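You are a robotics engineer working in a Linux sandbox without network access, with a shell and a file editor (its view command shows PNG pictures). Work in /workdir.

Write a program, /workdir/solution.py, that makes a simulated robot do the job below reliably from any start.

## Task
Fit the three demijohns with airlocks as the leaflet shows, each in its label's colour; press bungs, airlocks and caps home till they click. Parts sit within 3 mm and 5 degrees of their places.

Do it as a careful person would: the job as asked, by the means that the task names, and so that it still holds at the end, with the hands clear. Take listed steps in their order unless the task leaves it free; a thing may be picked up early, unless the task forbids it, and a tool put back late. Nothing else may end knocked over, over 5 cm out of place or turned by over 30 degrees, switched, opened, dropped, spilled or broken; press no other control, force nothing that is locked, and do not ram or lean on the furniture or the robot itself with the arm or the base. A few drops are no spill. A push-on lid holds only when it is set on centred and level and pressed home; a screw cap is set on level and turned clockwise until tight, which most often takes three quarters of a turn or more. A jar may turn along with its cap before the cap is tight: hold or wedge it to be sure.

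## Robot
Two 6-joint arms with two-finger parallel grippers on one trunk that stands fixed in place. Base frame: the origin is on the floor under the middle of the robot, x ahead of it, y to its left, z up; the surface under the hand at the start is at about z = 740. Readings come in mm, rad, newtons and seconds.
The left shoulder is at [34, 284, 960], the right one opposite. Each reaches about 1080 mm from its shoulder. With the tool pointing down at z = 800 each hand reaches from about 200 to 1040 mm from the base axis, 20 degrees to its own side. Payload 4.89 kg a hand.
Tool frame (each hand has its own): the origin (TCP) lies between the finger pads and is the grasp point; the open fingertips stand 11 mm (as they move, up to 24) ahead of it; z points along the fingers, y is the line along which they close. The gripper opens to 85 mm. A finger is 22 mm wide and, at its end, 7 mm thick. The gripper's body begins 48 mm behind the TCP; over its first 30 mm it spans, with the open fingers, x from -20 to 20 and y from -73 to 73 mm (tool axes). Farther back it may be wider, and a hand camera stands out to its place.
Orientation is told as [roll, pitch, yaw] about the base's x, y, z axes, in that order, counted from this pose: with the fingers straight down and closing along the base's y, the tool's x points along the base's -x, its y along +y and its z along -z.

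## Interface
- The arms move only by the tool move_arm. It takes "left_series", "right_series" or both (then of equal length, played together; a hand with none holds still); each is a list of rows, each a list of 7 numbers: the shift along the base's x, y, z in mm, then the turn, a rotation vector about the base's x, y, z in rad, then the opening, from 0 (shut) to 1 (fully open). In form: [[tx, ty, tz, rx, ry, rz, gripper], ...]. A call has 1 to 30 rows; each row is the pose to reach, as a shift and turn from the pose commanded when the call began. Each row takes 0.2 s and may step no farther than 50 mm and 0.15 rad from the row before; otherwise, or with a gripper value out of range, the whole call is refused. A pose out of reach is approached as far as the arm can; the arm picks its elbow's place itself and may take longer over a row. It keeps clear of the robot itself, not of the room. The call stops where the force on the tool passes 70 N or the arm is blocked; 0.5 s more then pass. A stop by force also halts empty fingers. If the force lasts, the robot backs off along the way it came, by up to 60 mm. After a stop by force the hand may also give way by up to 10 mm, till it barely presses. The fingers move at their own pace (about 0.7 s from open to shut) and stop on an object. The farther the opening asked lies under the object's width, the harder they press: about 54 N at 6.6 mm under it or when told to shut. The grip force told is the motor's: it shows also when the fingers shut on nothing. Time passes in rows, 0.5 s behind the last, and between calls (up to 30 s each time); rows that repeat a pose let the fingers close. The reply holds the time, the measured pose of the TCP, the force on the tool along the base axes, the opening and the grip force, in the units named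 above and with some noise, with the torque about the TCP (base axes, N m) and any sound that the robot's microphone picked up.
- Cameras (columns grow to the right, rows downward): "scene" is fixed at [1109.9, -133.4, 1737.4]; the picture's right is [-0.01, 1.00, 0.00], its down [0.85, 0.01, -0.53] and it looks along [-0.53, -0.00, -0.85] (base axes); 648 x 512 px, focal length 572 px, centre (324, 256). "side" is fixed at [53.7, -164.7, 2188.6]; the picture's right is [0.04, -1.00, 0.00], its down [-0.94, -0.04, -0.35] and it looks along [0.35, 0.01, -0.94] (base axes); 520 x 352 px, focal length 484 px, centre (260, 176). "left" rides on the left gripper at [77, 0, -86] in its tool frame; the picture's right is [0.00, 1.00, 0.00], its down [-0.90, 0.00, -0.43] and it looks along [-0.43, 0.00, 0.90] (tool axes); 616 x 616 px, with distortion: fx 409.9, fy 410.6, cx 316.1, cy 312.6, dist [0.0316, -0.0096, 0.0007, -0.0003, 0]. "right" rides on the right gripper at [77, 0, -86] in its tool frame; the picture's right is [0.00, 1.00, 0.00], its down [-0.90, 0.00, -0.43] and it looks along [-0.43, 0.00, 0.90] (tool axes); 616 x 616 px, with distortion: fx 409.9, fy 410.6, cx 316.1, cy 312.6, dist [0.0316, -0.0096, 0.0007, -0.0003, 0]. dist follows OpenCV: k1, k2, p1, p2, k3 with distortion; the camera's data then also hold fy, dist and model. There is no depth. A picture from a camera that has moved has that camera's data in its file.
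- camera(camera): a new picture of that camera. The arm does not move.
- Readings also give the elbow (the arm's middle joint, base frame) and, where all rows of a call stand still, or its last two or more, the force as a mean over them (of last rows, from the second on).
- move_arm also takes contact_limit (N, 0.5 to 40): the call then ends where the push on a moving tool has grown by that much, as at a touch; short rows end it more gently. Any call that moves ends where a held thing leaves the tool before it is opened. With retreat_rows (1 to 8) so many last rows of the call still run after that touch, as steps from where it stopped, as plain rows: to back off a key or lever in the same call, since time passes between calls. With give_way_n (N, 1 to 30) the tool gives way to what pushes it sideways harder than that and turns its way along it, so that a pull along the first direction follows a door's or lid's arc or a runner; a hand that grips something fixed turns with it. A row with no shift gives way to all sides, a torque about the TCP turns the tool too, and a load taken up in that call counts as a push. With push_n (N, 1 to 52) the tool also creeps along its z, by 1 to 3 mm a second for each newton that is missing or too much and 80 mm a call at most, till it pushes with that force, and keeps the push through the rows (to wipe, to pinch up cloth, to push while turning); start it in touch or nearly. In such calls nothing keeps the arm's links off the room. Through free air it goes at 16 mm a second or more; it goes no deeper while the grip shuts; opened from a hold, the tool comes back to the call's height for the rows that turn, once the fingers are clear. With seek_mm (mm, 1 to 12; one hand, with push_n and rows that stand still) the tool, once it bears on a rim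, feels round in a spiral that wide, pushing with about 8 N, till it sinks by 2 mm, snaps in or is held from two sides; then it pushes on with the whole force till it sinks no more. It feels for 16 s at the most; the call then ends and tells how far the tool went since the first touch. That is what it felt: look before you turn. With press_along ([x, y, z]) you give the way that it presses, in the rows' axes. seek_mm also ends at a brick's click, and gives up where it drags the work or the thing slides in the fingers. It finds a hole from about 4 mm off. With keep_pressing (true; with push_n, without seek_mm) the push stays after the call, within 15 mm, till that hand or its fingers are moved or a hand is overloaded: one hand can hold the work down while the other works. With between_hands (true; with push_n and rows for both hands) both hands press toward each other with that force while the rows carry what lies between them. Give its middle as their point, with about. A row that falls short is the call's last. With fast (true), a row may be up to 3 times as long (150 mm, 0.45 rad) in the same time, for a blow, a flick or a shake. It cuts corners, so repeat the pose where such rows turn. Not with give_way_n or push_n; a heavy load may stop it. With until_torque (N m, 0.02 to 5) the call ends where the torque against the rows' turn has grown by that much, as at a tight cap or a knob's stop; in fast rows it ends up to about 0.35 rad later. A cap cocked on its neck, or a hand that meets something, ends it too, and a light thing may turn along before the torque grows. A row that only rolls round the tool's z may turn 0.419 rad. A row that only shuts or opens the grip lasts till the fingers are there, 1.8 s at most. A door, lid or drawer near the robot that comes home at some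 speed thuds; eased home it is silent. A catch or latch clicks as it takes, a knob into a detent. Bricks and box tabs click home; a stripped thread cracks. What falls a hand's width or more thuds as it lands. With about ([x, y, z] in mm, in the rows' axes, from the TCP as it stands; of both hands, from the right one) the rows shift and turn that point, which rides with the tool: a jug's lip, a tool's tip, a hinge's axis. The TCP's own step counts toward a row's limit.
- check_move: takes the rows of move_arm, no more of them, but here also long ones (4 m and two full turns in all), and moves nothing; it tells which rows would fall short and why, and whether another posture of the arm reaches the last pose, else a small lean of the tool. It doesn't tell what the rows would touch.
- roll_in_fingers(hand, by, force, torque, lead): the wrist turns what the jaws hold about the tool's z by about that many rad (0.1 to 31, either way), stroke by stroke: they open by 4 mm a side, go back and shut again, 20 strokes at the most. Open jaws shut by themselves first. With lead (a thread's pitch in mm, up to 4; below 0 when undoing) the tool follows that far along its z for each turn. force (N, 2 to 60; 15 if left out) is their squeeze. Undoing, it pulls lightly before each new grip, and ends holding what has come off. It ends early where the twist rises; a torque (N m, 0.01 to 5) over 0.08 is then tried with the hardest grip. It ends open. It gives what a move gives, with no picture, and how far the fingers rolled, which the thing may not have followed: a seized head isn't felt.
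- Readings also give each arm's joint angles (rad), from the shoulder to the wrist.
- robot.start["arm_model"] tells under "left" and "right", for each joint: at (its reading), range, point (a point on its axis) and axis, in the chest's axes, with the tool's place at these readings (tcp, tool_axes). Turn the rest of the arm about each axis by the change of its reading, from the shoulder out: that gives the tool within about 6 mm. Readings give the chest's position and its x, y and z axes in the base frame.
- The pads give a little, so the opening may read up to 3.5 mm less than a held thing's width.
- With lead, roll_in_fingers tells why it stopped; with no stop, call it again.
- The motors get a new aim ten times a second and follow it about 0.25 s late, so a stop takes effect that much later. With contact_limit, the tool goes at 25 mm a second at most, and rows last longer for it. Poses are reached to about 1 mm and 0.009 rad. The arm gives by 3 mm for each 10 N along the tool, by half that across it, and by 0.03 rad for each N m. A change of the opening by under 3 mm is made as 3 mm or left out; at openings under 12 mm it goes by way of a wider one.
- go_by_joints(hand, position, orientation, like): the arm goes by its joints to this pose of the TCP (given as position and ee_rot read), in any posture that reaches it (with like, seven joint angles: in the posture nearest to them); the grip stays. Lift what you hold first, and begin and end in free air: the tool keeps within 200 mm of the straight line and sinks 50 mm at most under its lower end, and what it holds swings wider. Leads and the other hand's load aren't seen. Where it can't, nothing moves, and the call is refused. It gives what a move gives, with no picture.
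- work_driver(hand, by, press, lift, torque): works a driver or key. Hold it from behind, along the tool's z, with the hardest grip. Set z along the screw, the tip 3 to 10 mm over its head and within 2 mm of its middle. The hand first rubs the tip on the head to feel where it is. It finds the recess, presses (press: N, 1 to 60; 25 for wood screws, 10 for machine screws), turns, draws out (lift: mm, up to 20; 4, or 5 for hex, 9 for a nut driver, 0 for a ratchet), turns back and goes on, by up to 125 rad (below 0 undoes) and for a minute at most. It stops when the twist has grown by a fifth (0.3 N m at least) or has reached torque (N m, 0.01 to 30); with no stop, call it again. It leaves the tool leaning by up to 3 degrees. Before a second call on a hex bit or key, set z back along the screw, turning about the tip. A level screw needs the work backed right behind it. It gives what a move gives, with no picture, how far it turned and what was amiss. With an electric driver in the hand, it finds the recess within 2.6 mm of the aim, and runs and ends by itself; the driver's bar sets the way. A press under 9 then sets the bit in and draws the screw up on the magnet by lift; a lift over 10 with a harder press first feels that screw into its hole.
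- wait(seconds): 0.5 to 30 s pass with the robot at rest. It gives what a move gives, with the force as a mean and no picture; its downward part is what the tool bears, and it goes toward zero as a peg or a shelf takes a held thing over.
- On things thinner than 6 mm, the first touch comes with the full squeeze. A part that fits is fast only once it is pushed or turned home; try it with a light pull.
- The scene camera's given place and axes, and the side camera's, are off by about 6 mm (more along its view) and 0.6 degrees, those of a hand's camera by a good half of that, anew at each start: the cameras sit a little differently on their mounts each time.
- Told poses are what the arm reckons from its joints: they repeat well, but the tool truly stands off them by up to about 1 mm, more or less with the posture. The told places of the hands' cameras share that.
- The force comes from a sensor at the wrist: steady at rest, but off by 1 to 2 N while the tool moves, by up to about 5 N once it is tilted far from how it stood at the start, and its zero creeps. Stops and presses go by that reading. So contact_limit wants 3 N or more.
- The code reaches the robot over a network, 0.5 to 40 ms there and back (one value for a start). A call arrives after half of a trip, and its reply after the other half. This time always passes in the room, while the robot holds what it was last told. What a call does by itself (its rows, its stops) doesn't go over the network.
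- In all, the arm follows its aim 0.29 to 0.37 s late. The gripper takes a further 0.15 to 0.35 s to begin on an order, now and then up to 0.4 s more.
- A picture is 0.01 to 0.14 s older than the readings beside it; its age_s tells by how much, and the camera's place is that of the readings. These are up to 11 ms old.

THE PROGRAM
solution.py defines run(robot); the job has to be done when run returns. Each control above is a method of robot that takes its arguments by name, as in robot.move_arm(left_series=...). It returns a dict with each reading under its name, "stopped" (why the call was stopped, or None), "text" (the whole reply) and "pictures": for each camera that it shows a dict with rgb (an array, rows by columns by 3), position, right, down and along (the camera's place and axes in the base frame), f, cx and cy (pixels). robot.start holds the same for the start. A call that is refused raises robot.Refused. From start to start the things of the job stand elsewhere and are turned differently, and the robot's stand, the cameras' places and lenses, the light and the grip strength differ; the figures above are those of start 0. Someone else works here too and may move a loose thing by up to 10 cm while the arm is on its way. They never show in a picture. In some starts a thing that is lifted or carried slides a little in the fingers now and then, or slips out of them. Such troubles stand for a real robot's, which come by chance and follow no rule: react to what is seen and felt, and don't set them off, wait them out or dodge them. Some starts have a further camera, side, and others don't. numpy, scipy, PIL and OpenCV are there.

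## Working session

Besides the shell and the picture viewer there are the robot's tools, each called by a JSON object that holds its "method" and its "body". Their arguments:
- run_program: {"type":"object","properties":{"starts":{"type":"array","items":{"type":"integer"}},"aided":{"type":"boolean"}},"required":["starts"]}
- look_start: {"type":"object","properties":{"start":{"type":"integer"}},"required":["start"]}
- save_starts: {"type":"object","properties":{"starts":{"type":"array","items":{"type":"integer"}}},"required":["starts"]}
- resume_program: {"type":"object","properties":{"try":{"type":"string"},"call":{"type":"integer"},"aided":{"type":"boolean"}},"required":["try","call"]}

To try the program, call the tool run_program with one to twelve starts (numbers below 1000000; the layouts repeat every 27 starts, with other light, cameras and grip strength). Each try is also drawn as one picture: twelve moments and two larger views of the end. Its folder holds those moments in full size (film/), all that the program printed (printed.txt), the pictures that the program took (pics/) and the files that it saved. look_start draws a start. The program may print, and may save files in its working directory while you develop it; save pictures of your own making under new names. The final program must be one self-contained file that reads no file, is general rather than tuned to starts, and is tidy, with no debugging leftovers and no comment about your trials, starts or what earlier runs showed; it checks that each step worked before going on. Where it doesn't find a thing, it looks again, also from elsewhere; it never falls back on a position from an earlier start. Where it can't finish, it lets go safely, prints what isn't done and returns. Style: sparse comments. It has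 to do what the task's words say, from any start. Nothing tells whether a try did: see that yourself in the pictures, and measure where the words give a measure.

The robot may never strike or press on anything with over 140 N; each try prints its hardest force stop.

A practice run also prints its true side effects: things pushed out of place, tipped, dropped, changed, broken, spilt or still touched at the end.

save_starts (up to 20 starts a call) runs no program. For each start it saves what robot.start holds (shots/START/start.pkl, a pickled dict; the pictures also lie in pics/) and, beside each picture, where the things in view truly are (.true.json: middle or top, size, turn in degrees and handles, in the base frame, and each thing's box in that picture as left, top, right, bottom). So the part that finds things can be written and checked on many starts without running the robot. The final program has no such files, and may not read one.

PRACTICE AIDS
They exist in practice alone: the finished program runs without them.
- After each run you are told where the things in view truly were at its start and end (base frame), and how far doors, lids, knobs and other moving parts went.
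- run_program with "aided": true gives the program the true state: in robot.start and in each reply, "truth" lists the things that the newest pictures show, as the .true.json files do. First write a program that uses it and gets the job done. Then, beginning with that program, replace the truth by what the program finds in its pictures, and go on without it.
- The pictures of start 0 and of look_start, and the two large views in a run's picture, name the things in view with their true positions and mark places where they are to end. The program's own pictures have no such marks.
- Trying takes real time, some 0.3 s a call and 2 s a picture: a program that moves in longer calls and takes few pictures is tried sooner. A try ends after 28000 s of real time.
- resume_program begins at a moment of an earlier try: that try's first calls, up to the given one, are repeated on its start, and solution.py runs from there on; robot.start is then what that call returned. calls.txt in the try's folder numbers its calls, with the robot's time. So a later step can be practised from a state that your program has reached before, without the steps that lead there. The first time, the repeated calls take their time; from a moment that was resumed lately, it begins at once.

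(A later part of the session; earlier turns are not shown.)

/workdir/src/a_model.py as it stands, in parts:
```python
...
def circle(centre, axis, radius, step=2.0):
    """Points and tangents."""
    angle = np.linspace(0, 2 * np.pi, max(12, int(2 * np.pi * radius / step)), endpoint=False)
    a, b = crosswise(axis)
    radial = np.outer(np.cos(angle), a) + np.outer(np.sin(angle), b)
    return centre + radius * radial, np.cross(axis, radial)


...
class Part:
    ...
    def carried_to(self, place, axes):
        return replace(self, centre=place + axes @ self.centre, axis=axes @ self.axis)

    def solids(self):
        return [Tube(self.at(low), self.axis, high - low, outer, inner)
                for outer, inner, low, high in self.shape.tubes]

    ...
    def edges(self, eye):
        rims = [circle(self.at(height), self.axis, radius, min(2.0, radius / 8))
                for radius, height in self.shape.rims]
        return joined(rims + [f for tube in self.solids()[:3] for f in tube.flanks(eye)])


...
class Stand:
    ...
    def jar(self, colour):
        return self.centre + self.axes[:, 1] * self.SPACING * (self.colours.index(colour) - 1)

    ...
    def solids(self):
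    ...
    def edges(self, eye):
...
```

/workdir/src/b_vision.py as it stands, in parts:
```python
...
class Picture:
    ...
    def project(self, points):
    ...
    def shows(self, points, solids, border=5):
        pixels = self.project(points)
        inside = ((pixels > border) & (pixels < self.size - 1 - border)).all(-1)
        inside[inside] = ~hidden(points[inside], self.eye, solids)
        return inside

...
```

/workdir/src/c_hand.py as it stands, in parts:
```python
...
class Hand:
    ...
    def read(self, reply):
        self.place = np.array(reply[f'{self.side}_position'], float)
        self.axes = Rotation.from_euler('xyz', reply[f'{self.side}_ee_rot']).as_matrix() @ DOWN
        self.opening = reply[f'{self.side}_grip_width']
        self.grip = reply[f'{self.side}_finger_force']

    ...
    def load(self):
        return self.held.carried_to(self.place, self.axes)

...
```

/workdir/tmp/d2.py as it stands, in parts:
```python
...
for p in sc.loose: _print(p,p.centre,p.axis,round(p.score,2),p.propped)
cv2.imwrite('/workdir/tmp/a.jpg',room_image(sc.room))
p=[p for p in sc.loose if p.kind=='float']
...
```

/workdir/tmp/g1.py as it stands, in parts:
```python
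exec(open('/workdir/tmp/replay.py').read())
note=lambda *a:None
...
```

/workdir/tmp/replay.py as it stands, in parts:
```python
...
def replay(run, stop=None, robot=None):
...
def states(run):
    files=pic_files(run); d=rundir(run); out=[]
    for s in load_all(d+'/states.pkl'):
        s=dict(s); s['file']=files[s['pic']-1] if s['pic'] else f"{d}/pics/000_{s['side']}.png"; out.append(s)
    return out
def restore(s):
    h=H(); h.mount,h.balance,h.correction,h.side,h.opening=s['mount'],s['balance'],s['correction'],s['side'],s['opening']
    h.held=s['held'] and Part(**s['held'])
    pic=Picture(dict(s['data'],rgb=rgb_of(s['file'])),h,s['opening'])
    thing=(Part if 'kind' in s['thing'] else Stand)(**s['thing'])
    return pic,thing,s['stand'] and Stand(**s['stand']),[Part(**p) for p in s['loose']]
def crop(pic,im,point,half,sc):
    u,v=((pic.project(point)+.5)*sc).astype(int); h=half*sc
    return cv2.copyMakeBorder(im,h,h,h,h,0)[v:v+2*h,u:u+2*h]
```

{"method": "run_program", "body": {"starts": [100,103,106,110,111,112,113,114,115,116], "aided": false}}

```text
start 100: the program ran to its end; ended at 1085 s after 463 calls; force stops 1, the hardest at 110 N; side effects: none; picture: runs/024_start100/film.png
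truly, at the start (base frame, mm): red neck collar middle [896.0, 169.0, 746.0], turned 129.0 degrees; bell float middle [931.0, -19.0, 755.0], turned 42.0 degrees; yellow neck collar middle [949.0, -199.0, 746.0], turned -147.0 degrees; bell float middle [714.0, -33.0, 755.0], turned 97.0 degrees; blue neck collar middle [502.0, -26.0, 746.0], turned 69.0 degrees; bell float middle [723.0, -89.0, 755.0], turned 28.0 degrees; red bung middle [704.0, 92.0, 754.0], turned 94.0 degrees; red airlock middle [518.0, -360.0, 759.0], turned -9.0 degrees; red dust cap middle [700.0, -636.0, 750.0], turned 20.0 degrees; yellow bung middle [606.0, -101.0, 754.0], turned 163.0 degrees; yellow airlock middle [663.0, -180.0, 759.0], turned -86.0 degrees; yellow dust cap middle [555.0, -272.0, 750.0], turned 43.0 degrees; blue bung middle [1023.0, 80.0, 754.0], turned 86.0 degrees; blue airlock middle [731.0, -477.0, 759.0], turned 152.0 degrees; blue dust cap middle [1024.0, -497.0, 750.0], turned -113.0 degrees; demijohn stand middle [820.0, -190.0, 827.0], turned -90.0 degrees
truly, at the end (base frame, mm): red neck collar middle [820.0, -71.0, 898.0], turned 128.0 degrees; bell float middle [819.0, -70.0, 964.0], turned 40.0 degrees; yellow neck collar middle [821.0, -190.0, 898.0], turned 92.0 degrees; bell float middle [821.0, -191.0, 964.0], turned 97.0 degrees; blue neck collar middle [821.0, -310.0, 898.0], turned 70.0 degrees; bell float middle [821.0, -310.0, 964.0], turned 28.0 degrees; red bung middle [820.0, -70.0, 914.0], turned -150.0 degrees; red airlock middle [820.0, -70.0, 942.0], turned 144.0 degrees; red dust cap middle [820.0, -70.0, 976.0], turned 18.0 degrees; yellow bung middle [820.0, -190.0, 914.0], turned 164.0 degrees; yellow airlock middle [820.0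, -190.0, 942.0], turned -178.0 degrees; yellow dust cap middle [820.0, -190.0, 976.0], turned 44.0 degrees; blue bung middle [820.0, -310.0, 914.0], turned 87.0 degrees; blue airlock middle [820.0, -310.0, 942.0], turned -179.0 degrees; blue dust cap middle [820.0, -310.0, 976.0], turned -110.0 degrees
Trying again: the red collar is not between the fingers
Trying again: the red bung is not in the fingers
Trying again: the red bung is not in the fingers
All three demijohns are fitted.
calls 463 pics 110 clock 1085 real 1424 in robot 1104

start 103: the program ran to its end; ended at 1353 s after 573 calls; force stops 0; side effects: none; picture: runs/024_start103/film.png
truly, at the start (base frame, mm): red neck collar middle [788.0, -67.0, 746.0], turned 166.0 degrees; bell float middle [486.0, -2.0, 755.0], turned -87.0 degrees; yellow neck collar middle [396.0, 2.0, 746.0], turned -108.0 degrees; bell float middle [475.0, 48.0, 755.0], turned 38.0 degrees; blue neck collar middle [765.0, 198.0, 746.0], turned 155.0 degrees; bell float middle [512.0, -69.0, 755.0], turned 69.0 degrees; red bung middle [457.0, 222.0, 754.0], turned 108.0 degrees; red airlock middle [581.0, -387.0, 759.0], turned 95.0 degrees; red dust cap middle [394.0, -296.0, 750.0], turned -108.0 degrees; yellow bung middle [553.0, 236.0, 754.0], turned -3.0 degrees; yellow airlock middle [838.0, -452.0, 759.0], turned -161.0 degrees; yellow dust cap middle [604.0, -605.0, 750.0], turned -125.0 degrees; blue bung middle [417.0, -125.0, 754.0], turned 164.0 degrees; blue airlock middle [617.0, -517.0, 759.0], turned 65.0 degrees; blue dust cap middle [786.0, -270.0, 750.0], turned 59.0 degrees; demijohn stand middle [670.0, -140.0, 827.0], turned -90.0 degrees
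truly, at the end (base frame, mm): red neck collar middle [669.0, -19.0, 898.0], turned -74.0 degrees; bell float middle [670.0, -141.0, 964.0], turned -81.0 degrees; yellow neck collar middle [670.0, -140.0, 898.0], turned -108.0 degrees; bell float middle [671.0, -19.0, 964.0], turned 38.0 degrees; blue neck collar middle [671.0, -259.0, 898.0], turned 106.0 degrees; bell float middle [670.0, -260.0, 964.0], turned -6.0 degrees; red bung middle [670.0, -20.0, 914.0], turned 107.0 degrees; red airlock middle [670.0, -20.0, 942.0], turned -165.0 degrees; red dust cap middle [670.0, -20.0, 976.0], turned -108.0 degrees; yellow bung middle [670.0, -140.0, 914.0], turned -2.0 degrees; yellow airlock middle [670.0, -140.0, 942.0], turned 163.0 degrees; yellow dust cap middle [670.0, -140.0, 976.0], turned 16.0 degrees; blue bung middle [670.0, -260.0, 914.0], turned 165.0 degrees; blue airlock middle [670.0, -260.0, 942.0], turned -180.0 degrees; blue dust cap middle [670.0, -260.0, 976.0], turned 59.0 degrees
Trying again: no free way for the right hand
Trying again: no free way for the right hand
Trying again: the white float is not between the fingers
Trying again: the yellow cap is not home
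Trying again: something is in the way of the yellow cap
Trying again: something is in the way of the yellow cap
Trying again: something is in the way of the yellow cap
Trying again: the yellow cap had to be pushed aside
Trying again: something is in the way of the yellow cap
Trying again: the yellow cap is turned otherwise than it seemed
Trying again: something is in the way of the yellow cap
Trying again: the yellow cap had to be pushed aside
Trying again: something is in the way of the yellow cap
All three demijohns are fitted.
calls 573 pics 147 clock 1353 real 1744 in robot 1407

start 106: the program ran to its end; ended at 853 s after 390 calls; force stops 0; side effects: none; picture: runs/024_start106/film.png
truly, at the start (base frame, mm): red neck collar middle [823.0, 97.0, 746.0], turned 91.0 degrees; bell float middle [495.0, -258.0, 755.0], turned -123.0 degrees; yellow neck collar middle [843.0, -154.0, 746.0], turned -168.0 degrees; bell float middle [488.0, -342.0, 755.0], turned -124.0 degrees; blue neck collar middle [656.0, 236.0, 746.0], turned 178.0 degrees; bell float middle [622.0, -167.0, 755.0], turned -77.0 degrees; red bung middle [835.0, 0.0, 754.0], turned 166.0 degrees; red airlock middle [579.0, -321.0, 759.0], turned 142.0 degrees; red dust cap middle [788.0, -673.0, 750.0], turned -31.0 degrees; yellow bung middle [471.0, 170.0, 754.0], turned 179.0 degrees; yellow airlock middle [863.0, -462.0, 759.0], turned 136.0 degrees; yellow dust cap middle [696.0, -478.0, 750.0], turned 171.0 degrees; blue bung middle [901.0, 122.0, 754.0], turned 91.0 degrees; blue airlock middle [459.0, -515.0, 759.0], turned 74.0 degrees; blue dust cap middle [582.0, -57.0, 750.0], turned -76.0 degrees; demijohn stand middle [720.0, -190.0, 827.0],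 turned -90.0 degrees
truly, at the end (base frame, mm): red neck collar middle [720.0, -70.0, 898.0], turned 91.0 degrees; bell float middle [721.0, -190.0, 964.0], turned -124.0 degrees; yellow neck collar middle [720.0, -190.0, 898.0], turned -168.0 degrees; bell float middle [720.0, -70.0, 964.0], turned -124.0 degrees; blue neck collar middle [720.0, -310.0, 898.0], turned 59.0 degrees; bell float middle [721.0, -309.0, 964.0], turned -70.0 degrees; red bung middle [720.0, -70.0, 914.0], turned 166.0 degrees; red airlock middle [720.0, -70.0, 942.0], turned -154.0 degrees; red dust cap middle [720.0, -70.0, 976.0], turned 44.0 degrees; yellow bung middle [720.0, -190.0, 914.0], turned 178.0 degrees; yellow airlock middle [720.0, -190.0, 942.0], turned -150.0 degrees; yellow dust cap middle [720.0, -190.0, 976.0], turned 166.0 degrees; blue bung middle [720.0, -310.0, 914.0], turned 62.0 degrees; blue airlock middle [720.0, -310.0, 942.0], turned -179.0 degrees; blue dust cap middle [720.0, -310.0, 976.0], turned -76.0 degrees
Trying again: the white float is not in the fingers
All three demijohns are fitted.
calls 390 pics 96 clock 853 real 1165 in robot 924

start 110: the program ran to its end; ended at 879 s after 413 calls; force stops 0; side effects: none; picture: runs/024_start110/film.png
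truly, at the start (base frame, mm): red neck collar middle [661.0, 281.0, 746.0], turned 144.0 degrees; bell float middle [472.0, 280.0, 755.0], turned -160.0 degrees; yellow neck collar middle [726.0, 128.0, 746.0], turned 101.0 degrees; bell float middle [481.0, -263.0, 755.0], turned -39.0 degrees; blue neck collar middle [536.0, -56.0, 746.0], turned 138.0 degrees; bell float middle [776.0, -54.0, 755.0], turned -180.0 degrees; red bung middle [778.0, 7.0, 754.0], turned 168.0 degrees; red airlock middle [864.0, -415.0, 759.0], turned 98.0 degrees; red dust cap middle [475.0, -402.0, 750.0], turned 153.0 degrees; yellow bung middle [527.0, 167.0, 754.0], turned -53.0 degrees; yellow airlock middle [554.0, -266.0, 759.0], turned -87.0 degrees; yellow dust cap middle [561.0, -479.0, 750.0], turned 129.0 degrees; blue bung middle [598.0, 138.0, 754.0], turned 50.0 degrees; blue airlock middle [644.0, -665.0, 759.0], turned 78.0 degrees; blue dust cap middle [545.0, -170.0, 750.0], turned 135.0 degrees; demijohn stand middle [670.0, -140.0, 827.0], turned -90.0 degrees
truly, at the end (base frame, mm): red neck collar middle [671.0, -20.0, 898.0], turned 144.0 degrees; bell float middle [671.0, -21.0, 964.0], turned -160.0 degrees; yellow neck collar middle [670.0, -140.0, 898.0], turned 101.0 degrees; bell float middle [670.0, -260.0, 964.0], turned -39.0 degrees; blue neck collar middle [671.0, -260.0, 898.0], turned 138.0 degrees; bell float middle [671.0, -140.0, 964.0], turned -178.0 degrees; red bung middle [670.0, -20.0, 914.0], turned 168.0 degrees; red airlock middle [670.0, -20.0, 942.0], turned -165.0 degrees; red dust cap middle [670.0, -20.0, 976.0], turned 155.0 degrees; yellow bung middle [670.0, -140.0, 914.0], turned -52.0 degrees; yellow airlock middle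 [670.0, -140.0, 942.0], turned -148.0 degrees; yellow dust cap middle [670.0, -140.0, 976.0], turned 135.0 degrees; blue bung middle [670.0, -260.0, 914.0], turned 47.0 degrees; blue airlock middle [670.0, -260.0, 942.0], turned 165.0 degrees; blue dust cap middle [670.0, -260.0, 976.0], turned 135.0 degrees
All three demijohns are fitted.
calls 413 pics 100 clock 879 real 1256 in robot 974

start 111: the program ran to its end; ended at 915 s after 410 calls; force stops 0; side effects: none; picture: runs/024_start111/film.png
truly, at the start (base frame, mm): red neck collar middle [787.0, 89.0, 746.0], turned -26.0 degrees; bell float middle [610.0, -229.0, 755.0], turned -95.0 degrees; yellow neck collar middle [935.0, 4.0, 746.0], turned -136.0 degrees; bell float middle [553.0, -58.0, 755.0], turned -160.0 degrees; blue neck collar middle [630.0, -42.0, 746.0], turned -1.0 degrees; bell float middle [882.0, -268.0, 755.0], turned 156.0 degrees; red bung middle [649.0, 202.0, 754.0], turned -59.0 degrees; red airlock middle [514.0, -327.0, 759.0], turned -172.0 degrees; red dust cap middle [575.0, -627.0, 750.0], turned -77.0 degrees; yellow bung middle [617.0, 137.0, 754.0], turned 9.0 degrees; yellow airlock middle [873.0, -717.0, 759.0], turned 90.0 degrees; yellow dust cap middle [883.0, -390.0, 750.0], turned -72.0 degrees; blue bung middle [617.0, 68.0, 754.0], turned 138.0 degrees; blue airlock middle [726.0, -511.0, 759.0], turned -115.0 degrees; blue dust cap middle [605.0, -504.0, 750.0], turned 36.0 degrees; demijohn stand middle [770.0, -240.0, 827.0], turned -90.0 degrees
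truly, at the end (base frame, mm): red neck collar middle [770.0, -120.0, 898.0], turned -27.0 degrees; bell float middle [770.0, -240.0, 964.0], turned -95.0 degrees; yellow neck collar middle [771.0, -240.0, 898.0], turned -135.0 degrees; bell float middle [770.0, -120.0, 964.0], turned -159.0 degrees; blue neck collar middle [771.0, -360.0, 898.0], turned -151.0 degrees; bell float middle [770.0, -360.0, 964.0], turned 37.0 degrees; red bung middle [770.0, -120.0, 914.0], turned -59.0 degrees; red dust cap middle [770.0, -120.0, 976.0], turned -75.0 degrees; yellow bung middle [770.0, -240.0, 914.0], turned 9.0 degrees; yellow airlock middle [770.0, -240.0, 942.0], turned -168.0 degrees; yellow dust cap middle [770.0, -240.0, 976.0], turned 169.0 degrees; blue bung middle [770.0, -360.0, 914.0], turned 139.0 degrees; blue airlock middle [770.0, -360.0, 942.0], turned 180.0 degrees; blue dust cap middle [770.0, -360.0, 976.0], turned 32.0 degrees
Trying again: no free way for the right hand
All three demijohns are fitted.
calls 410 pics 102 clock 915 real 1252 in robot 961

start 112: the program ran to its end; ended at 940 s after 416 calls; force stops 0; side effects: none; picture: runs/024_start112/film.png
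truly, at the start (base frame, mm): red neck collar middle [852.0, 143.0, 746.0], turned 131.0 degrees; bell float middle [508.0, 124.0, 755.0], turned 7.0 degrees; yellow neck collar middle [859.0, -59.0, 746.0], turned 157.0 degrees; bell float middle [830.0, 23.0, 755.0], turned 40.0 degrees; blue neck collar middle [720.0, 254.0, 746.0], turned -133.0 degrees; bell float middle [458.0, -346.0, 755.0], turned 58.0 degrees; red bung middle [562.0, 32.0, 754.0], turned 20.0 degrees; red airlock middle [681.0, -484.0, 759.0], turned -17.0 degrees; red dust cap middle [897.0, -216.0, 750.0], turned 116.0 degrees; yellow bung middle [621.0, -67.0, 754.0], turned 91.0 degrees; yellow airlock middle [589.0, -396.0, 759.0], turned 79.0 degrees; yellow dust cap middle [659.0, -564.0, 750.0], turned 136.0 degrees; blue bung middle [609.0, 270.0, 754.0], turned 3.0 degrees; blue airlock middle [898.0, -330.0, 759.0], turned -177.0 degrees; blue dust cap middle [576.0, -186.0, 750.0], turned 136.0 degrees; demijohn stand middle [720.0, -90.0, 827.0], turned -90.0 degrees
truly, at the end (base frame, mm): red neck collar middle [720.0, 31.0, 898.0], turned 132.0 degrees; bell float middle [721.0, -90.0, 964.0], turned 6.0 degrees; yellow neck collar middle [721.0, -91.0, 898.0], turned 157.0 degrees; bell float middle [719.0, -208.0, 964.0], turned 115.0 degrees; blue neck collar middle [721.0, -210.0, 898.0], turned -131.0 degrees; bell float middle [721.0, 30.0, 964.0], turned 61.0 degrees; red bung middle [720.0, 30.0, 914.0], turned 20.0 degrees; red airlock middle [720.0, 30.0, 942.0], turned 156.0 degrees; red dust cap middle [720.0, 30.0, 976.0], turned 118.0 degrees; yellow bung middle [720.0, -90.0, 914.0], turned 90.0 degrees; yellow airlock middle [720.0, -90.0, 942.0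], turned -165.0 degrees; yellow dust cap middle [720.0, -90.0, 976.0], turned -164.0 degrees; blue bung middle [720.0, -210.0, 914.0], turned 2.0 degrees; blue airlock middle [720.0, -210.0, 942.0], turned 165.0 degrees; blue dust cap middle [720.0, -210.0, 976.0], turned 136.0 degrees
Trying again: the blue collar is not between the fingers
Trying again: no free way for the right hand
All three demijohns are fitted.
calls 416 pics 101 clock 940 real 1286 in robot 1000

start 113: the program ran to its end; ended at 864 s after 383 calls; force stops 0; side effects: none; picture: runs/024_start113/film.png
truly, at the start (base frame, mm): red neck collar middle [580.0, 91.0, 746.0], turned -92.0 degrees; bell float middle [906.0, -250.0, 755.0], turned 24.0 degrees; yellow neck collar middle [887.0, -50.0, 746.0], turned -154.0 degrees; bell float middle [607.0, -113.0, 755.0], turned 129.0 degrees; blue neck collar middle [786.0, 148.0, 746.0], turned 110.0 degrees; bell float middle [679.0, -423.0, 755.0], turned -37.0 degrees; red bung middle [639.0, -55.0, 754.0], turned 48.0 degrees; red airlock middle [936.0, -372.0, 759.0], turned -126.0 degrees; red dust cap middle [521.0, -245.0, 750.0], turned -26.0 degrees; yellow bung middle [784.0, 259.0, 754.0], turned -12.0 degrees; yellow airlock middle [693.0, -507.0, 759.0], turned -127.0 degrees; yellow dust cap middle [1027.0, -394.0, 750.0], turned 35.0 degrees; blue bung middle [661.0, 37.0, 754.0], turned -104.0 degrees; blue airlock middle [645.0, -227.0, 759.0], turned -112.0 degrees; blue dust cap middle [519.0, -328.0, 750.0], turned 146.0 degrees; demijohn stand middle [770.0, -190.0, 827.0], turned -90.0 degrees
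truly, at the end (base frame, mm): red neck collar middle [770.0, -70.0, 898.0], turned -92.0 degrees; bell float middle [770.0, -190.0, 964.0], turned 25.0 degrees; yellow neck collar middle [770.0, -191.0, 898.0], turned 86.0 degrees; bell float middle [770.0, -70.0, 964.0], turned 130.0 degrees; blue neck collar middle [771.0, -309.0, 898.0], turned 109.0 degrees; bell float middle [771.0, -310.0, 964.0], turned -37.0 degrees; red bung middle [770.0, -70.0, 914.0], turned 46.0 degrees; red airlock middle [770.0, -70.0, 942.0], turned -164.0 degrees; red dust cap middle [770.0, -70.0, 976.0], turned -26.0 degrees; yellow bung middle [770.0, -190.0, 914.0], turned -44.0 degrees; yellow airlock middle [770.0, -190.0, 942.0], turned -179.0 degrees; yellow dust cap middle [770.0, -190.0, 976.0], turned 36.0 degrees; blue bung middle [770.0, -310.0, 914.0], turned -105.0 degrees; blue airlock middle [770.0, -310.0, 942.0], turned -179.0 degrees; blue dust cap middle [770.0, -310.0, 976.0], turned 146.0 degrees
All three demijohns are fitted.
calls 383 pics 91 clock 864 real 1192 in robot 926

start 114: the program ran to its end; ended at 878 s after 411 calls; force stops 0; side effects: none; picture: runs/024_start114/film.png
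truly, at the start (base frame, mm): red neck collar middle [711.0, 259.0, 746.0], turned 82.0 degrees; bell float middle [497.0, -52.0, 755.0], turned -180.0 degrees; yellow neck collar middle [810.0, 119.0, 746.0], turned 149.0 degrees; bell float middle [477.0, -238.0, 755.0], turned 176.0 degrees; blue neck collar middle [819.0, 254.0, 746.0], turned 145.0 degrees; bell float middle [554.0, -347.0, 755.0], turned -179.0 degrees; red bung middle [797.0, -37.0, 754.0], turned -161.0 degrees; red airlock middle [523.0, -145.0, 759.0], turned 61.0 degrees; red dust cap middle [442.0, -95.0, 750.0], turned 5.0 degrees; yellow bung middle [466.0, 88.0, 754.0], turned 140.0 degrees; yellow airlock middle [460.0, -485.0, 759.0], turned -65.0 degrees; yellow dust cap middle [622.0, -279.0, 750.0], turned 58.0 degrees; blue bung middle [530.0, 209.0, 754.0], turned -92.0 degrees; blue airlock middle [805.0, -319.0, 759.0], turned -57.0 degrees; blue dust cap middle [604.0, -436.0, 750.0], turned 76.0 degrees; demijohn stand middle [670.0, -40.0, 827.0], turned -90.0 degrees
truly, at the end (base frame, mm): red neck collar middle [671.0, 80.0, 898.0], turned 82.0 degrees; bell float middle [670.0, -160.0, 964.0], turned -180.0 degrees; yellow neck collar middle [671.0, -40.0, 898.0], turned 149.0 degrees; bell float middle [670.0, -40.0, 964.0], turned -109.0 degrees; blue neck collar middle [671.0, -160.0, 898.0], turned 144.0 degrees; bell float middle [670.0, 79.0, 964.0], turned 179.0 degrees; red bung middle [670.0, 80.0, 914.0], turned -162.0 degrees; red airlock middle [670.0, 80.0, 942.0], turned 164.0 degrees; red dust cap middle [670.0, 80.0, 976.0], turned 6.0 degrees; yellow bung middle [670.0, -40.0, 914.0], turned 139.0 degrees; yellow airlock middle [670.0, -40.0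, 942.0], turned -165.0 degrees; yellow dust cap middle [670.0, -40.0, 976.0], turned 59.0 degrees; blue bung middle [670.0, -160.0, 914.0], turned -92.0 degrees; blue airlock middle [670.0, -160.0, 942.0], turned -152.0 degrees; blue dust cap middle [670.0, -160.0, 976.0], turned 76.0 degrees
All three demijohns are fitted.
calls 411 pics 97 clock 878 real 1189 in robot 929

start 115: the program ran to its end; ended at 1006 s after 461 calls; force stops 0; side effects: none; picture: runs/024_start115/film.png
truly, at the start (base frame, mm): red neck collar middle [658.0, 228.0, 746.0], turned 70.0 degrees; bell float middle [512.0, -263.0, 755.0], turned 148.0 degrees; yellow neck collar middle [789.0, -152.0, 746.0], turned 84.0 degrees; bell float middle [781.0, -91.0, 755.0], turned -89.0 degrees; blue neck collar middle [778.0, 135.0, 746.0], turned -137.0 degrees; bell float middle [606.0, -520.0, 755.0], turned 94.0 degrees; red bung middle [571.0, 68.0, 754.0], turned -42.0 degrees; red airlock middle [402.0, -262.0, 759.0], turned -89.0 degrees; red dust cap middle [554.0, -365.0, 750.0], turned 78.0 degrees; yellow bung middle [833.0, 8.0, 754.0], turned -30.0 degrees; yellow airlock middle [619.0, -647.0, 759.0], turned 50.0 degrees; yellow dust cap middle [806.0, -345.0, 750.0], turned 61.0 degrees; blue bung middle [585.0, -18.0, 754.0], turned 97.0 degrees; blue airlock middle [650.0, -754.0, 759.0], turned -49.0 degrees; blue dust cap middle [420.0, -154.0, 750.0], turned -96.0 degrees; demijohn stand middle [670.0, -240.0, 827.0], turned -90.0 degrees
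truly, at the end (base frame, mm): red neck collar middle [670.0, -120.0, 898.0], turned 70.0 degrees; bell float middle [669.0, -239.0, 964.0], turned 137.0 degrees; yellow neck collar middle [670.0, -239.0, 898.0], turned -10.0 degrees; bell float middle [672.0, -120.0, 964.0], turned -89.0 degrees; blue neck collar middle [670.0, -360.0, 898.0], turned 103.0 degrees; bell float middle [670.0, -360.0, 964.0], turned 94.0 degrees; red bung middle [670.0, -120.0, 914.0], turned -42.0 degrees; red airlock middle [670.0, -120.0, 942.0], turned -164.0 degrees; red dust cap middle [670.0, -120.0, 976.0], turned 80.0 degrees; yellow bung middle [670.0, -240.0, 914.0], turned -30.0 degrees; yellow airlock middle [670.0, -240.0, 942.0], turned 174.0 degrees; yellow dust cap middle [449.0, -897.0, 755.0], turned -91.0 degrees; blue bung middle [670.0, -360.0, 914.0], turned 23.0 degrees; blue airlock middle [670.0, -360.0, 942.0], turned -180.0 degrees; blue dust cap middle [670.0, -360.0, 976.0], turned -98.0 degrees
Trying again: no free way for the right hand
Trying again: the yellow cap is not home
Trying again: there is no free grasp of the yellow cap
Trying again: the yellow cap is not on the table
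Trying again: the yellow cap is not home
Trying again: there is no free grasp of the yellow cap
Trying again: there is no free grasp of the yellow cap
Trying again: there is no free grasp of the yellow cap
Trying again: there is no free grasp of the yellow cap
Trying again: there is no free grasp of the yellow cap
Trying again: there is no free grasp of the yellow cap
Trying again: there is no free grasp of the yellow cap
Trying again: there is no free grasp of the yellow cap
Not done: yellow cap
calls 461 pics 128 clock 1006 real 1316 in robot 1034

start 116: the program ran to its end; ended at 1208 s after 523 calls; force stops 0; side effects: none; picture: runs/024_start116/film.png
truly, at the start (base frame, mm): red neck collar middle [589.0, 121.0, 746.0], turned -179.0 degrees; bell float middle [890.0, 94.0, 755.0], turned -102.0 degrees; yellow neck collar middle [932.0, -65.0, 746.0], turned -59.0 degrees; bell float middle [781.0, -413.0, 755.0], turned -57.0 degrees; blue neck collar middle [958.0, 126.0, 746.0], turned -94.0 degrees; bell float middle [725.0, -457.0, 755.0], turned -167.0 degrees; red bung middle [849.0, 183.0, 754.0], turned -10.0 degrees; red airlock middle [976.0, -396.0, 759.0], turned 19.0 degrees; red dust cap middle [963.0, -183.0, 750.0], turned 96.0 degrees; yellow bung middle [726.0, 112.0, 754.0], turned -75.0 degrees; yellow airlock middle [550.0, -393.0, 759.0], turned -42.0 degrees; yellow dust cap middle [723.0, -563.0, 750.0], turned 5.0 degrees; blue bung middle [633.0, -169.0, 754.0], turned -40.0 degrees; blue airlock middle [972.0, -270.0, 759.0], turned -10.0 degrees; blue dust cap middle [656.0, -368.0, 750.0], turned -176.0 degrees; demijohn stand middle [820.0, -140.0, 827.0], turned -90.0 degrees
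truly, at the end (base frame, mm): red neck collar middle [820.0, -20.0, 898.0], turned -173.0 degrees; bell float middle [821.0, -140.0, 964.0], turned -102.0 degrees; yellow neck collar middle [820.0, -140.0, 898.0], turned 81.0 degrees; bell float middle [819.0, -259.0, 964.0], turned -56.0 degrees; blue neck collar middle [820.0, -260.0, 898.0], turned -93.0 degrees; bell float middle [820.0, -20.0, 964.0], turned -166.0 degrees; red bung middle [820.0, -20.0, 914.0], turned -141.0 degrees; red airlock middle [820.0, -20.0, 942.0], turned -177.0 degrees; red dust cap middle [820.0, -20.0, 976.0], turned 92.0 degrees; yellow bung middle [820.0, -140.0, 914.0], turned -75.0 degrees; yellow airlock middle [820.0, -140.0, 942.0], turned -165.0 degrees; yellow dust cap middle [820.0, -140.0, 976.0], turned 3.0 degrees; blue bung middle [820.0, -260.0, 914.0], turned -42.0 degrees; blue airlock middle [820.0, -260.0, 942.0], turned -168.0 degrees; blue dust cap middle [820.0, -260.0, 976.0], turned -174.0 degrees
Trying again: the red bung is not in the fingers
Trying again: the red airlock is not in the fingers
All three demijohns are fitted.
calls 523 pics 121 clock 1208 real 1528 in robot 1260
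```

```bash
cd /workdir; grep -n -B8 -A3 "110 N" runs/024_start100/log.txt | grep -v "changed by as" | cut -c1-200; echo ------; awk '/===== cap yellow/,/not home/' runs/024_start103/log.txt | grep -v 'changed by as much' | sed 's/  */ /g' | cut -c1-200; echo ------;  awk '/===== cap yellow/,/not home/' runs/024_start115/log.txt | grep -v 'changed by as much' | sed 's/  */ /g' | cut -c1-200
```

```text
111-[178 p47 431s] touched 1.0 6.0  F [-0.8, 0.8, 2.3] w 23.6 0.1
112-[181 p47 436s]    . heard: snap
113-[182 p47 438s] pressed 0.2 click F [-0.9, 0.1, 4.7] w 23.6 0.1
114-[184 p47 440s] ===== bung red real 680 in robot 431
115-[186 p48 443s] stand right 0.75/132 [ 817.2 -187.8] 0.0
116-[187 p48 446s] grasp right [703.9  90.6 777.9] hover [  0.   0. 215.] z [  0.   0. -10.] x [-8.7  5.   0. ] gap 31 held [ 0.   0.  23.9] fit 
117-[189 p49 455s] at grasp 0.86/151 1.0 [704.1  90.5 754. ] 
118:[191 p49 459s]    . stopped in row 3 (right hand): the force on the tool passed its limit at 110 N (the readings are from after the stop); the commanded pose is now the measured one
119-[191 p49 459s] !!! Trying again: the red bung is not in the fingers
120-[193 p50 467s] stand right 0.96/82 [ 821.1 -192.3] 0.1
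121-[195 p51 478s] stand right 0.84/103 [ 819.7 -192.6] -0.1
------
[364 p94 824s] ===== cap yellow real 1152 in robot 867
[367 p95 830s] grasp right [ 603.9 -604.2 768.1] hover [ 12.8 12.8 102.6] z [-1.8 -1.8 -9.7] x [-6.8 -6.8 2.6] gap 39 held [-5. 0. 16.8] fit 
[369 p96 835s] at grasp 0.81/185 0.99 [ 604.2 -604.1 750.5] 
[374 p97 845s] hold 0.73/179 moved [-0.3 0.6 1.1] -0.0deg w 44.7 53.7
[374 p97 845s] stand right 0.75/741 [ 670.2 -139.7] 0.0
[375 p97 846s] seat right [ 670.5 -140.2 994.1] hover [ 9.1 9.1 74.3] z [-1.8 -1.8 -9.7] x [-6.8 -6.8 2.6] gap 37 held [-4.9 0.6 17.9] 
[377 p98 849s] hold 0.73/178 moved [ 1. -0. 0.] -0.0deg w 44.7 51.9
[377 p98 849s] mouth right 0.77/220 [ 666.1 -142.3] 0.0
[379 p99 851s] hold 0.69/178 moved [ 0.1 -0. -0.1] -0.0deg w 44.7 52.3
[379 p99 851s] mouth right 0.83/175 [ 666.3 -143.4] 0.0
[380 p99 852s] aimed off [ 0.2 -0.3 23.4]
[381 p99 854s] descended 1.0 6.1 7.0 F [-0.3, 0.6, 1.5] w 44.7 51.3
[383 p99 858s] pushed 0.7 F [-0.7, 0.4, 3.0] w 44.7 51.7
[388 p100 865s] stand right 0.58/1108 [ 670. -139.1] 0.0
[391 p100 872s] touched 1.0 6.8 F [-1.2, 0.3, 2.0] w 23.5 0.4
[396 p100 881s] . stopped in row 4 (right hand): the held thing left the tool; the commanded pose is now the measured one
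[397 p100 882s] pressed 1.6 F [1.2, -1.4, 4.2] w 24.4 1.5
[399 p100 885s] ===== cap red real 1254 in robot 966
[402 p101 891s] grasp right [ 393.8 -295.5 765.8] hover [ 0. 0. 105.] z [ 0. 0. -10.] x [-9.7 -2.6 0. ] gap 43 held [ 0. 0. 15.3] fit 
[404 p102 895s] at grasp 0.91/190 0.94 [ 393.9 -295.6 750.5] 
[409 p103 904s] hold 0.82/185 moved [-0.4 0.6 1.7] -0.0deg w 45.6 53.4
[409 p103 904s] stand right 0.59/689 [ 670. -139.4] -0.0
[410 p103 906s] seat right [669.8 -20. 992.7] hover [ 0.1 0. 76. ] z [ -0. -0. -10.] x [-9.7 -2.6 0. ] gap 37 held [-0.5 0.6 17.2] 
[412 p104 908s] hold 0.83/185 moved [-0. 0. 0.] 0.0deg w 45.6 53.4
[412 p104 908s] mouth right 0.67/237 [ 670.2 -139.3] -0.0
[412 p104 908s] aimed off [-0.1 -0.2 26.1]
[413 p104 912s] descended 1.0 0.2 7.0 F [-0.6, 1.1, 1.9] w 45.6 53.9
[414 p104 914s] . heard: snap
[415 p104 915s] pushed -0.9 click F [-0.5, 0.4, 4.0] w 45.6 53.6
[420 p105 923s] stand right 0.56/799 [ 670.2 -138.9] 0.1
[421 p105 924s] straight blue cap 0.75/190 off [-0.2 0.4 0. ] bare 0.88/337 [ 670.2 -139.2] 0.1 
[423 p106 926s] stand right 0.62/1163 [ 669.9 -139.2] -0.0
[424 p106 928s] straight yellow cap 0.24/190 off [ 4.6 -2.5 0. ] bare 0.90/387 [ 669.9 -139.9] 0.0 
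[426 p107 930s] stand right 0.55/774 [ 670.2 -139. ] -0.0
[427 p107 931s] straight red cap 0.69/190 off [0.4 1.4 0. ] bare 0.89/263 [ 669.9 -140.3] 0.0 
[427 p107 931s] ===== cap yellow real 1314 in robot 1022
[429 p108 933s] stand right 0.61/1165 [ 669.9 -139. ] 0.1
[432 p108 940s] touched 0.0 -4.1 F [-0.8, 0.0, 0.5] w 23.9 0.1
[432 p108 940s] pressed -4.1 F [-0.8, 0.0, 0.5] w 23.9 0.1
[434 p108 943s] !!! Trying again: the yellow cap is not home
------
[321 p78 700s] ===== cap yellow real 987 in robot 752
[323 p79 703s] stand right 0.75/219 [ 670.9 -240.2] -0.3
[324 p79 705s] grasp right [ 805.5 -345.4 768.1] hover [ 30.3 -8.1 272.9] z [-2.5 0.7 -9.7] x [-9.3 2.5 2.6] gap 23 held [-5. 0. 16.8] fit 
[326 p80 717s] at grasp 0.80/186 1.0 [ 806. -345.7 750.5] 
[331 p81 725s] hold 0.74/180 moved [-0.7 -0.7 1.6] 0.0deg w 44.7 56.8
[331 p81 725s] stand right 0.77/1032 [ 669.9 -240.3] -0.0
[332 p81 727s] seat right [ 669.1 -239.4 994.3] hover [12.6 -3.4 74.3] z [-2.5 0.7 -9.7] x [-9.3 2.5 2.6] gap 37 held [-6. -0.7 17.9] 
[334 p82 730s] hold 0.70/180 moved [-0. 0. -0.] -0.0deg w 44.7 56.3
[334 p82 730s] mouth right 0.72/223 [ 666. -239.2] -0.0
[336 p83 731s] hold 0.67/180 moved [ 0. -0. -0.] 0.0deg w 44.7 56.1
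[336 p83 731s] mouth right 0.80/190 [ 664.2 -238.4] -0.0
[338 p83 733s] aimed off [ 0.4 0. 23.3]
[339 p83 736s] descended 1.0 6.0 7.0 F [0.8, 0.5, 1.7] w 44.7 56.5
[341 p83 739s] pushed -1.6 F [-1.4, 2.0, 3.5] w 44.7 56.5
[342 p83 740s] . heard: thud
[346 p84 746s] stand right 0.60/1111 [ 670.5 -240.2] -0.0
[349 p84 753s] touched 0.0 -3.7 F [-0.1, 0.4, 0.3] w 24.3 0.0
[349 p84 753s] pressed -3.7 F [-0.1, 0.4, 0.3] w 24.3 0.0
[351 p84 756s] !!! Trying again: the yellow cap is not home
```

```bash
cd /workdir; for s in 103 111 112 115; do grep -B5 -A2 "no free way" runs/024_start$s/log.txt | grep -v "changed by as" | sed 's/  */ /g' | cut -c1-170; echo; done; cat tmp/tape.py
```

```text
[233 p61 527s] descended 1.0 17.9 20.0 F [0.6, -0.9, 2.4] w 37.6 53.7
[234 p61 531s] . the right tool went since the first touch: [-1.7, -0.5, -20.9] | heard: snap | stopped in row 5 (right hand): it sank and bears again, or is held from tw
[234 p61 531s] pushed -3.1 click F [0.6, 0.6, 5.2] w 37.6 53.8
[237 p61 536s] ===== airlock yellow real 815 in robot 555
[239 p62 542s] stand right 0.89/53 [ 671. -142.4] -0.4
[239 p62 542s] !!! Trying again: no free way for the right hand
[240 p63 542s] stand right 0.85/53 [ 671. -142.5] -0.4
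[240 p63 542s] !!! Trying again: no free way for the right hand
[241 p64 542s] stand right 0.84/52 [ 671.5 -142.5] -0.6
[243 p65 548s] stand right 0.93/50 [ 671.4 -144.9] 0.1

[353 p90 803s] descended 1.0 0.9 7.0 F [0.1, 0.2, -0.6] w 45.2 47.8
[354 p90 804s] . heard: snap
[355 p90 806s] pushed -0.7 click F [-1.2, -0.4, 4.9] w 45.2 47.5
[358 p90 810s] ===== cap yellow real 1113 in robot 831
[358 p90 810s] !!! Trying again: no free way for the right hand
[359 p91 810s] stand right 0.70/734 [ 769.7 -239.5] 0.2
[361 p92 819s] stand right 0.57/28 [ 766.3 -243.2] -0.9

[379 p93 873s] descended 1.0 1.8 7.0 F [-2.2, 2.2, 2.1] w 45.5 60.1
[380 p93 875s] . heard: snap
[381 p93 876s] pushed 0.3 click F [-1.4, 2.3, 4.1] w 45.5 60.8
[384 p93 881s] ===== cap red real 1212 in robot 931
[384 p93 881s] !!! Trying again: no free way for the right hand
[385 p94 881s] stand right 0.65/1034 [720.2 -89.9] 0.1
[387 p95 885s] stand right 0.67/214 [719.3 -88.7] -0.1

[36 p16 88s] yellow airlock [ 618.8 -646.3 759. ] 0.94 
[36 p16 88s] yellow cap [ 806.2 -345.5 750.5] 0.97 
[36 p16 88s] red cap [ 553.8 -365.7 750.5] 0.91 
[36 p16 88s] white float [ 605.5 -519.6 755.5] 0.95 
[36 p16 88s] ===== collar blue real 236 in robot 75
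[36 p16 88s] !!! Trying again: no free way for the right hand
[37 p17 88s] stand right 0.77/88 [ 671. -244.6] -0.2
[40 p18 130s] grasp right [778.4 134.3 761.9] hover [ 0. 0. 85.] z [ 0. 0. -10.] x [ 7.1 -7.1 0. ] gap 41 held [ 0. 0. 15.9] fit 

import pickle,sys,glob,numpy as np
np.set_printoptions(precision=1,suppress=True,linewidth=200)
T=[]
with open("/workdir/runs/%03d_start%s"%(int(sys.argv[1].split(":")[0]),sys.argv[1].split(":")[1])+'/tape.pkl','rb') as h:
    while True:
        try: T.append(pickle.load(h))
        except EOFError: break
for i in range(int(sys.argv[2]),min(int(sys.argv[3])+1,len(T))):
    w,k,r=T[i]
    if w=='camera': print(i,'pic'); continue
    s='right' if 'right_series' in k else 'left'; rows=np.array(k[s+'_series'])
    print(i,f"{r['clock']:.1f}",s[0],len(rows),rows[-1,:3],np.degrees(rows[-1,3:6]),f'w{rows[-1,6]*85:.0f}',{a:b for a,b in k.items() if 'series' not in a and a!='press_along'} or '','->',r[s+'_position'],np.degrees(r[s+'_ee_rot']),'F',r[s+'_ft_force'],r[s+'_grip_width'],r[s+'_finger_force'],'STOP' if r['stopped'] else '','snap' if 'snap' in r['text'] else '')
```

```bash
cd /workdir; python tmp/tape.py 24:100 186 196; cat > tmp/m1.py <<'E'
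# m1.py RUN:START,pic ... : the mouth fit in recorded pictures (green: fit, second tile: at the tracked stand)
exec(open('/workdir/tmp/replay.py').read())
L=[]
for arg in sys.argv[1:]:
    run,*pics=arg.split(',')
    for s in states(run):
        if s['tag']=='mouth' and str(s['pic']) in pics:
            pic,t,st,lo=restore(s); load=pic.hand.held.carried_to(pic.tool_place,pic.tool_axes)
            for m in (t,replace(st,focus=t.focus)):
                sc=2; im=cv2.resize(pic.data['rgb'],None,fx=sc,fy=sc)[...,::-1].copy()
                P,_=m.edges(pic.eye); P=P[pic.shows(P,pic.gripper+load.solids()+m.solids())]
                for u,v in (pic.project(P)+.5)*sc: cv2.circle(im,(int(u),int(v)),1,(0,255,0),-1)
                L.append(cv2.resize(crop(pic,im,t.jar(t.focus)+Z*215,130,sc),(480,480)))
cv2.imwrite('/workdir/tmp/a.jpg',np.vstack([np.hstack(L[i:i+4]) for i in range(0,len(L),4)]))
E
python tmp/m1.py 24:103,98,99 24:115,82,83
```

```text
186 pic
187 445.9 r 2 [-0.3 -0.2 -0.1] [0.1 0.1 0.1] w52  -> [704.4, 90.4, 993.2] [  0.   -0.1 -30.1] F [-0.2, 0.4, 0.9] 51.7 0.0  
188 455.2 r 9 [  -0.5    0.2 -215.3] [0. 0. 0.] w52 {'contact_limit': 7.0} -> [703.8, 90.8, 777.2] [  0.   -0.1 -30.1] F [-0.5, 0.2, 1.0] 51.7 0.1  
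189 pic
190 457.6 r 1 [0. 0. 0.] [0. 0. 0.] w30  -> [703.8, 90.8, 777.7] [  0.   -0.1 -30.1] F [-0.4, 0.6, 1.1] 33.7 22.6  
191 458.6 r 3 [ 0.   0.  35.2] [0. 0. 0.] w30  -> [703.7, 91.5, 790.1] [  0.   -0.3 -30.1] F [-1.0, 0.7, 1.6] 34.3 0.1 STOP 
192 466.6 r 7 [  0.   0. 180.] [0. 0. 0.] w30 {'contact_limit': 25} -> [703.6, 91.3, 968.9] [ -0.1  -0.2 -30.2] F [-0.6, 0.6, 0.5] 30.4 0.0  
193 pic
194 477.5 r 14 [ 6.4  9.6 16.7] [ -4.5  -1.3 -90.3] w52  -> [710.7, 100.5, 985.9] [   0.3   -4.5 -120.4] F [-0.7, 0.1, 0.8] 52.4 0.0  
195 pic
196 480.9 r 2 [ 0.3  0.3 -0.3] [ 0.3  0.2 -1. ] w52  -> [710.8, 100.5, 986.1] [  -0.1   -4.2 -121.3] F [-0.8, 0.3, 0.2] 52.4 0.1  
```

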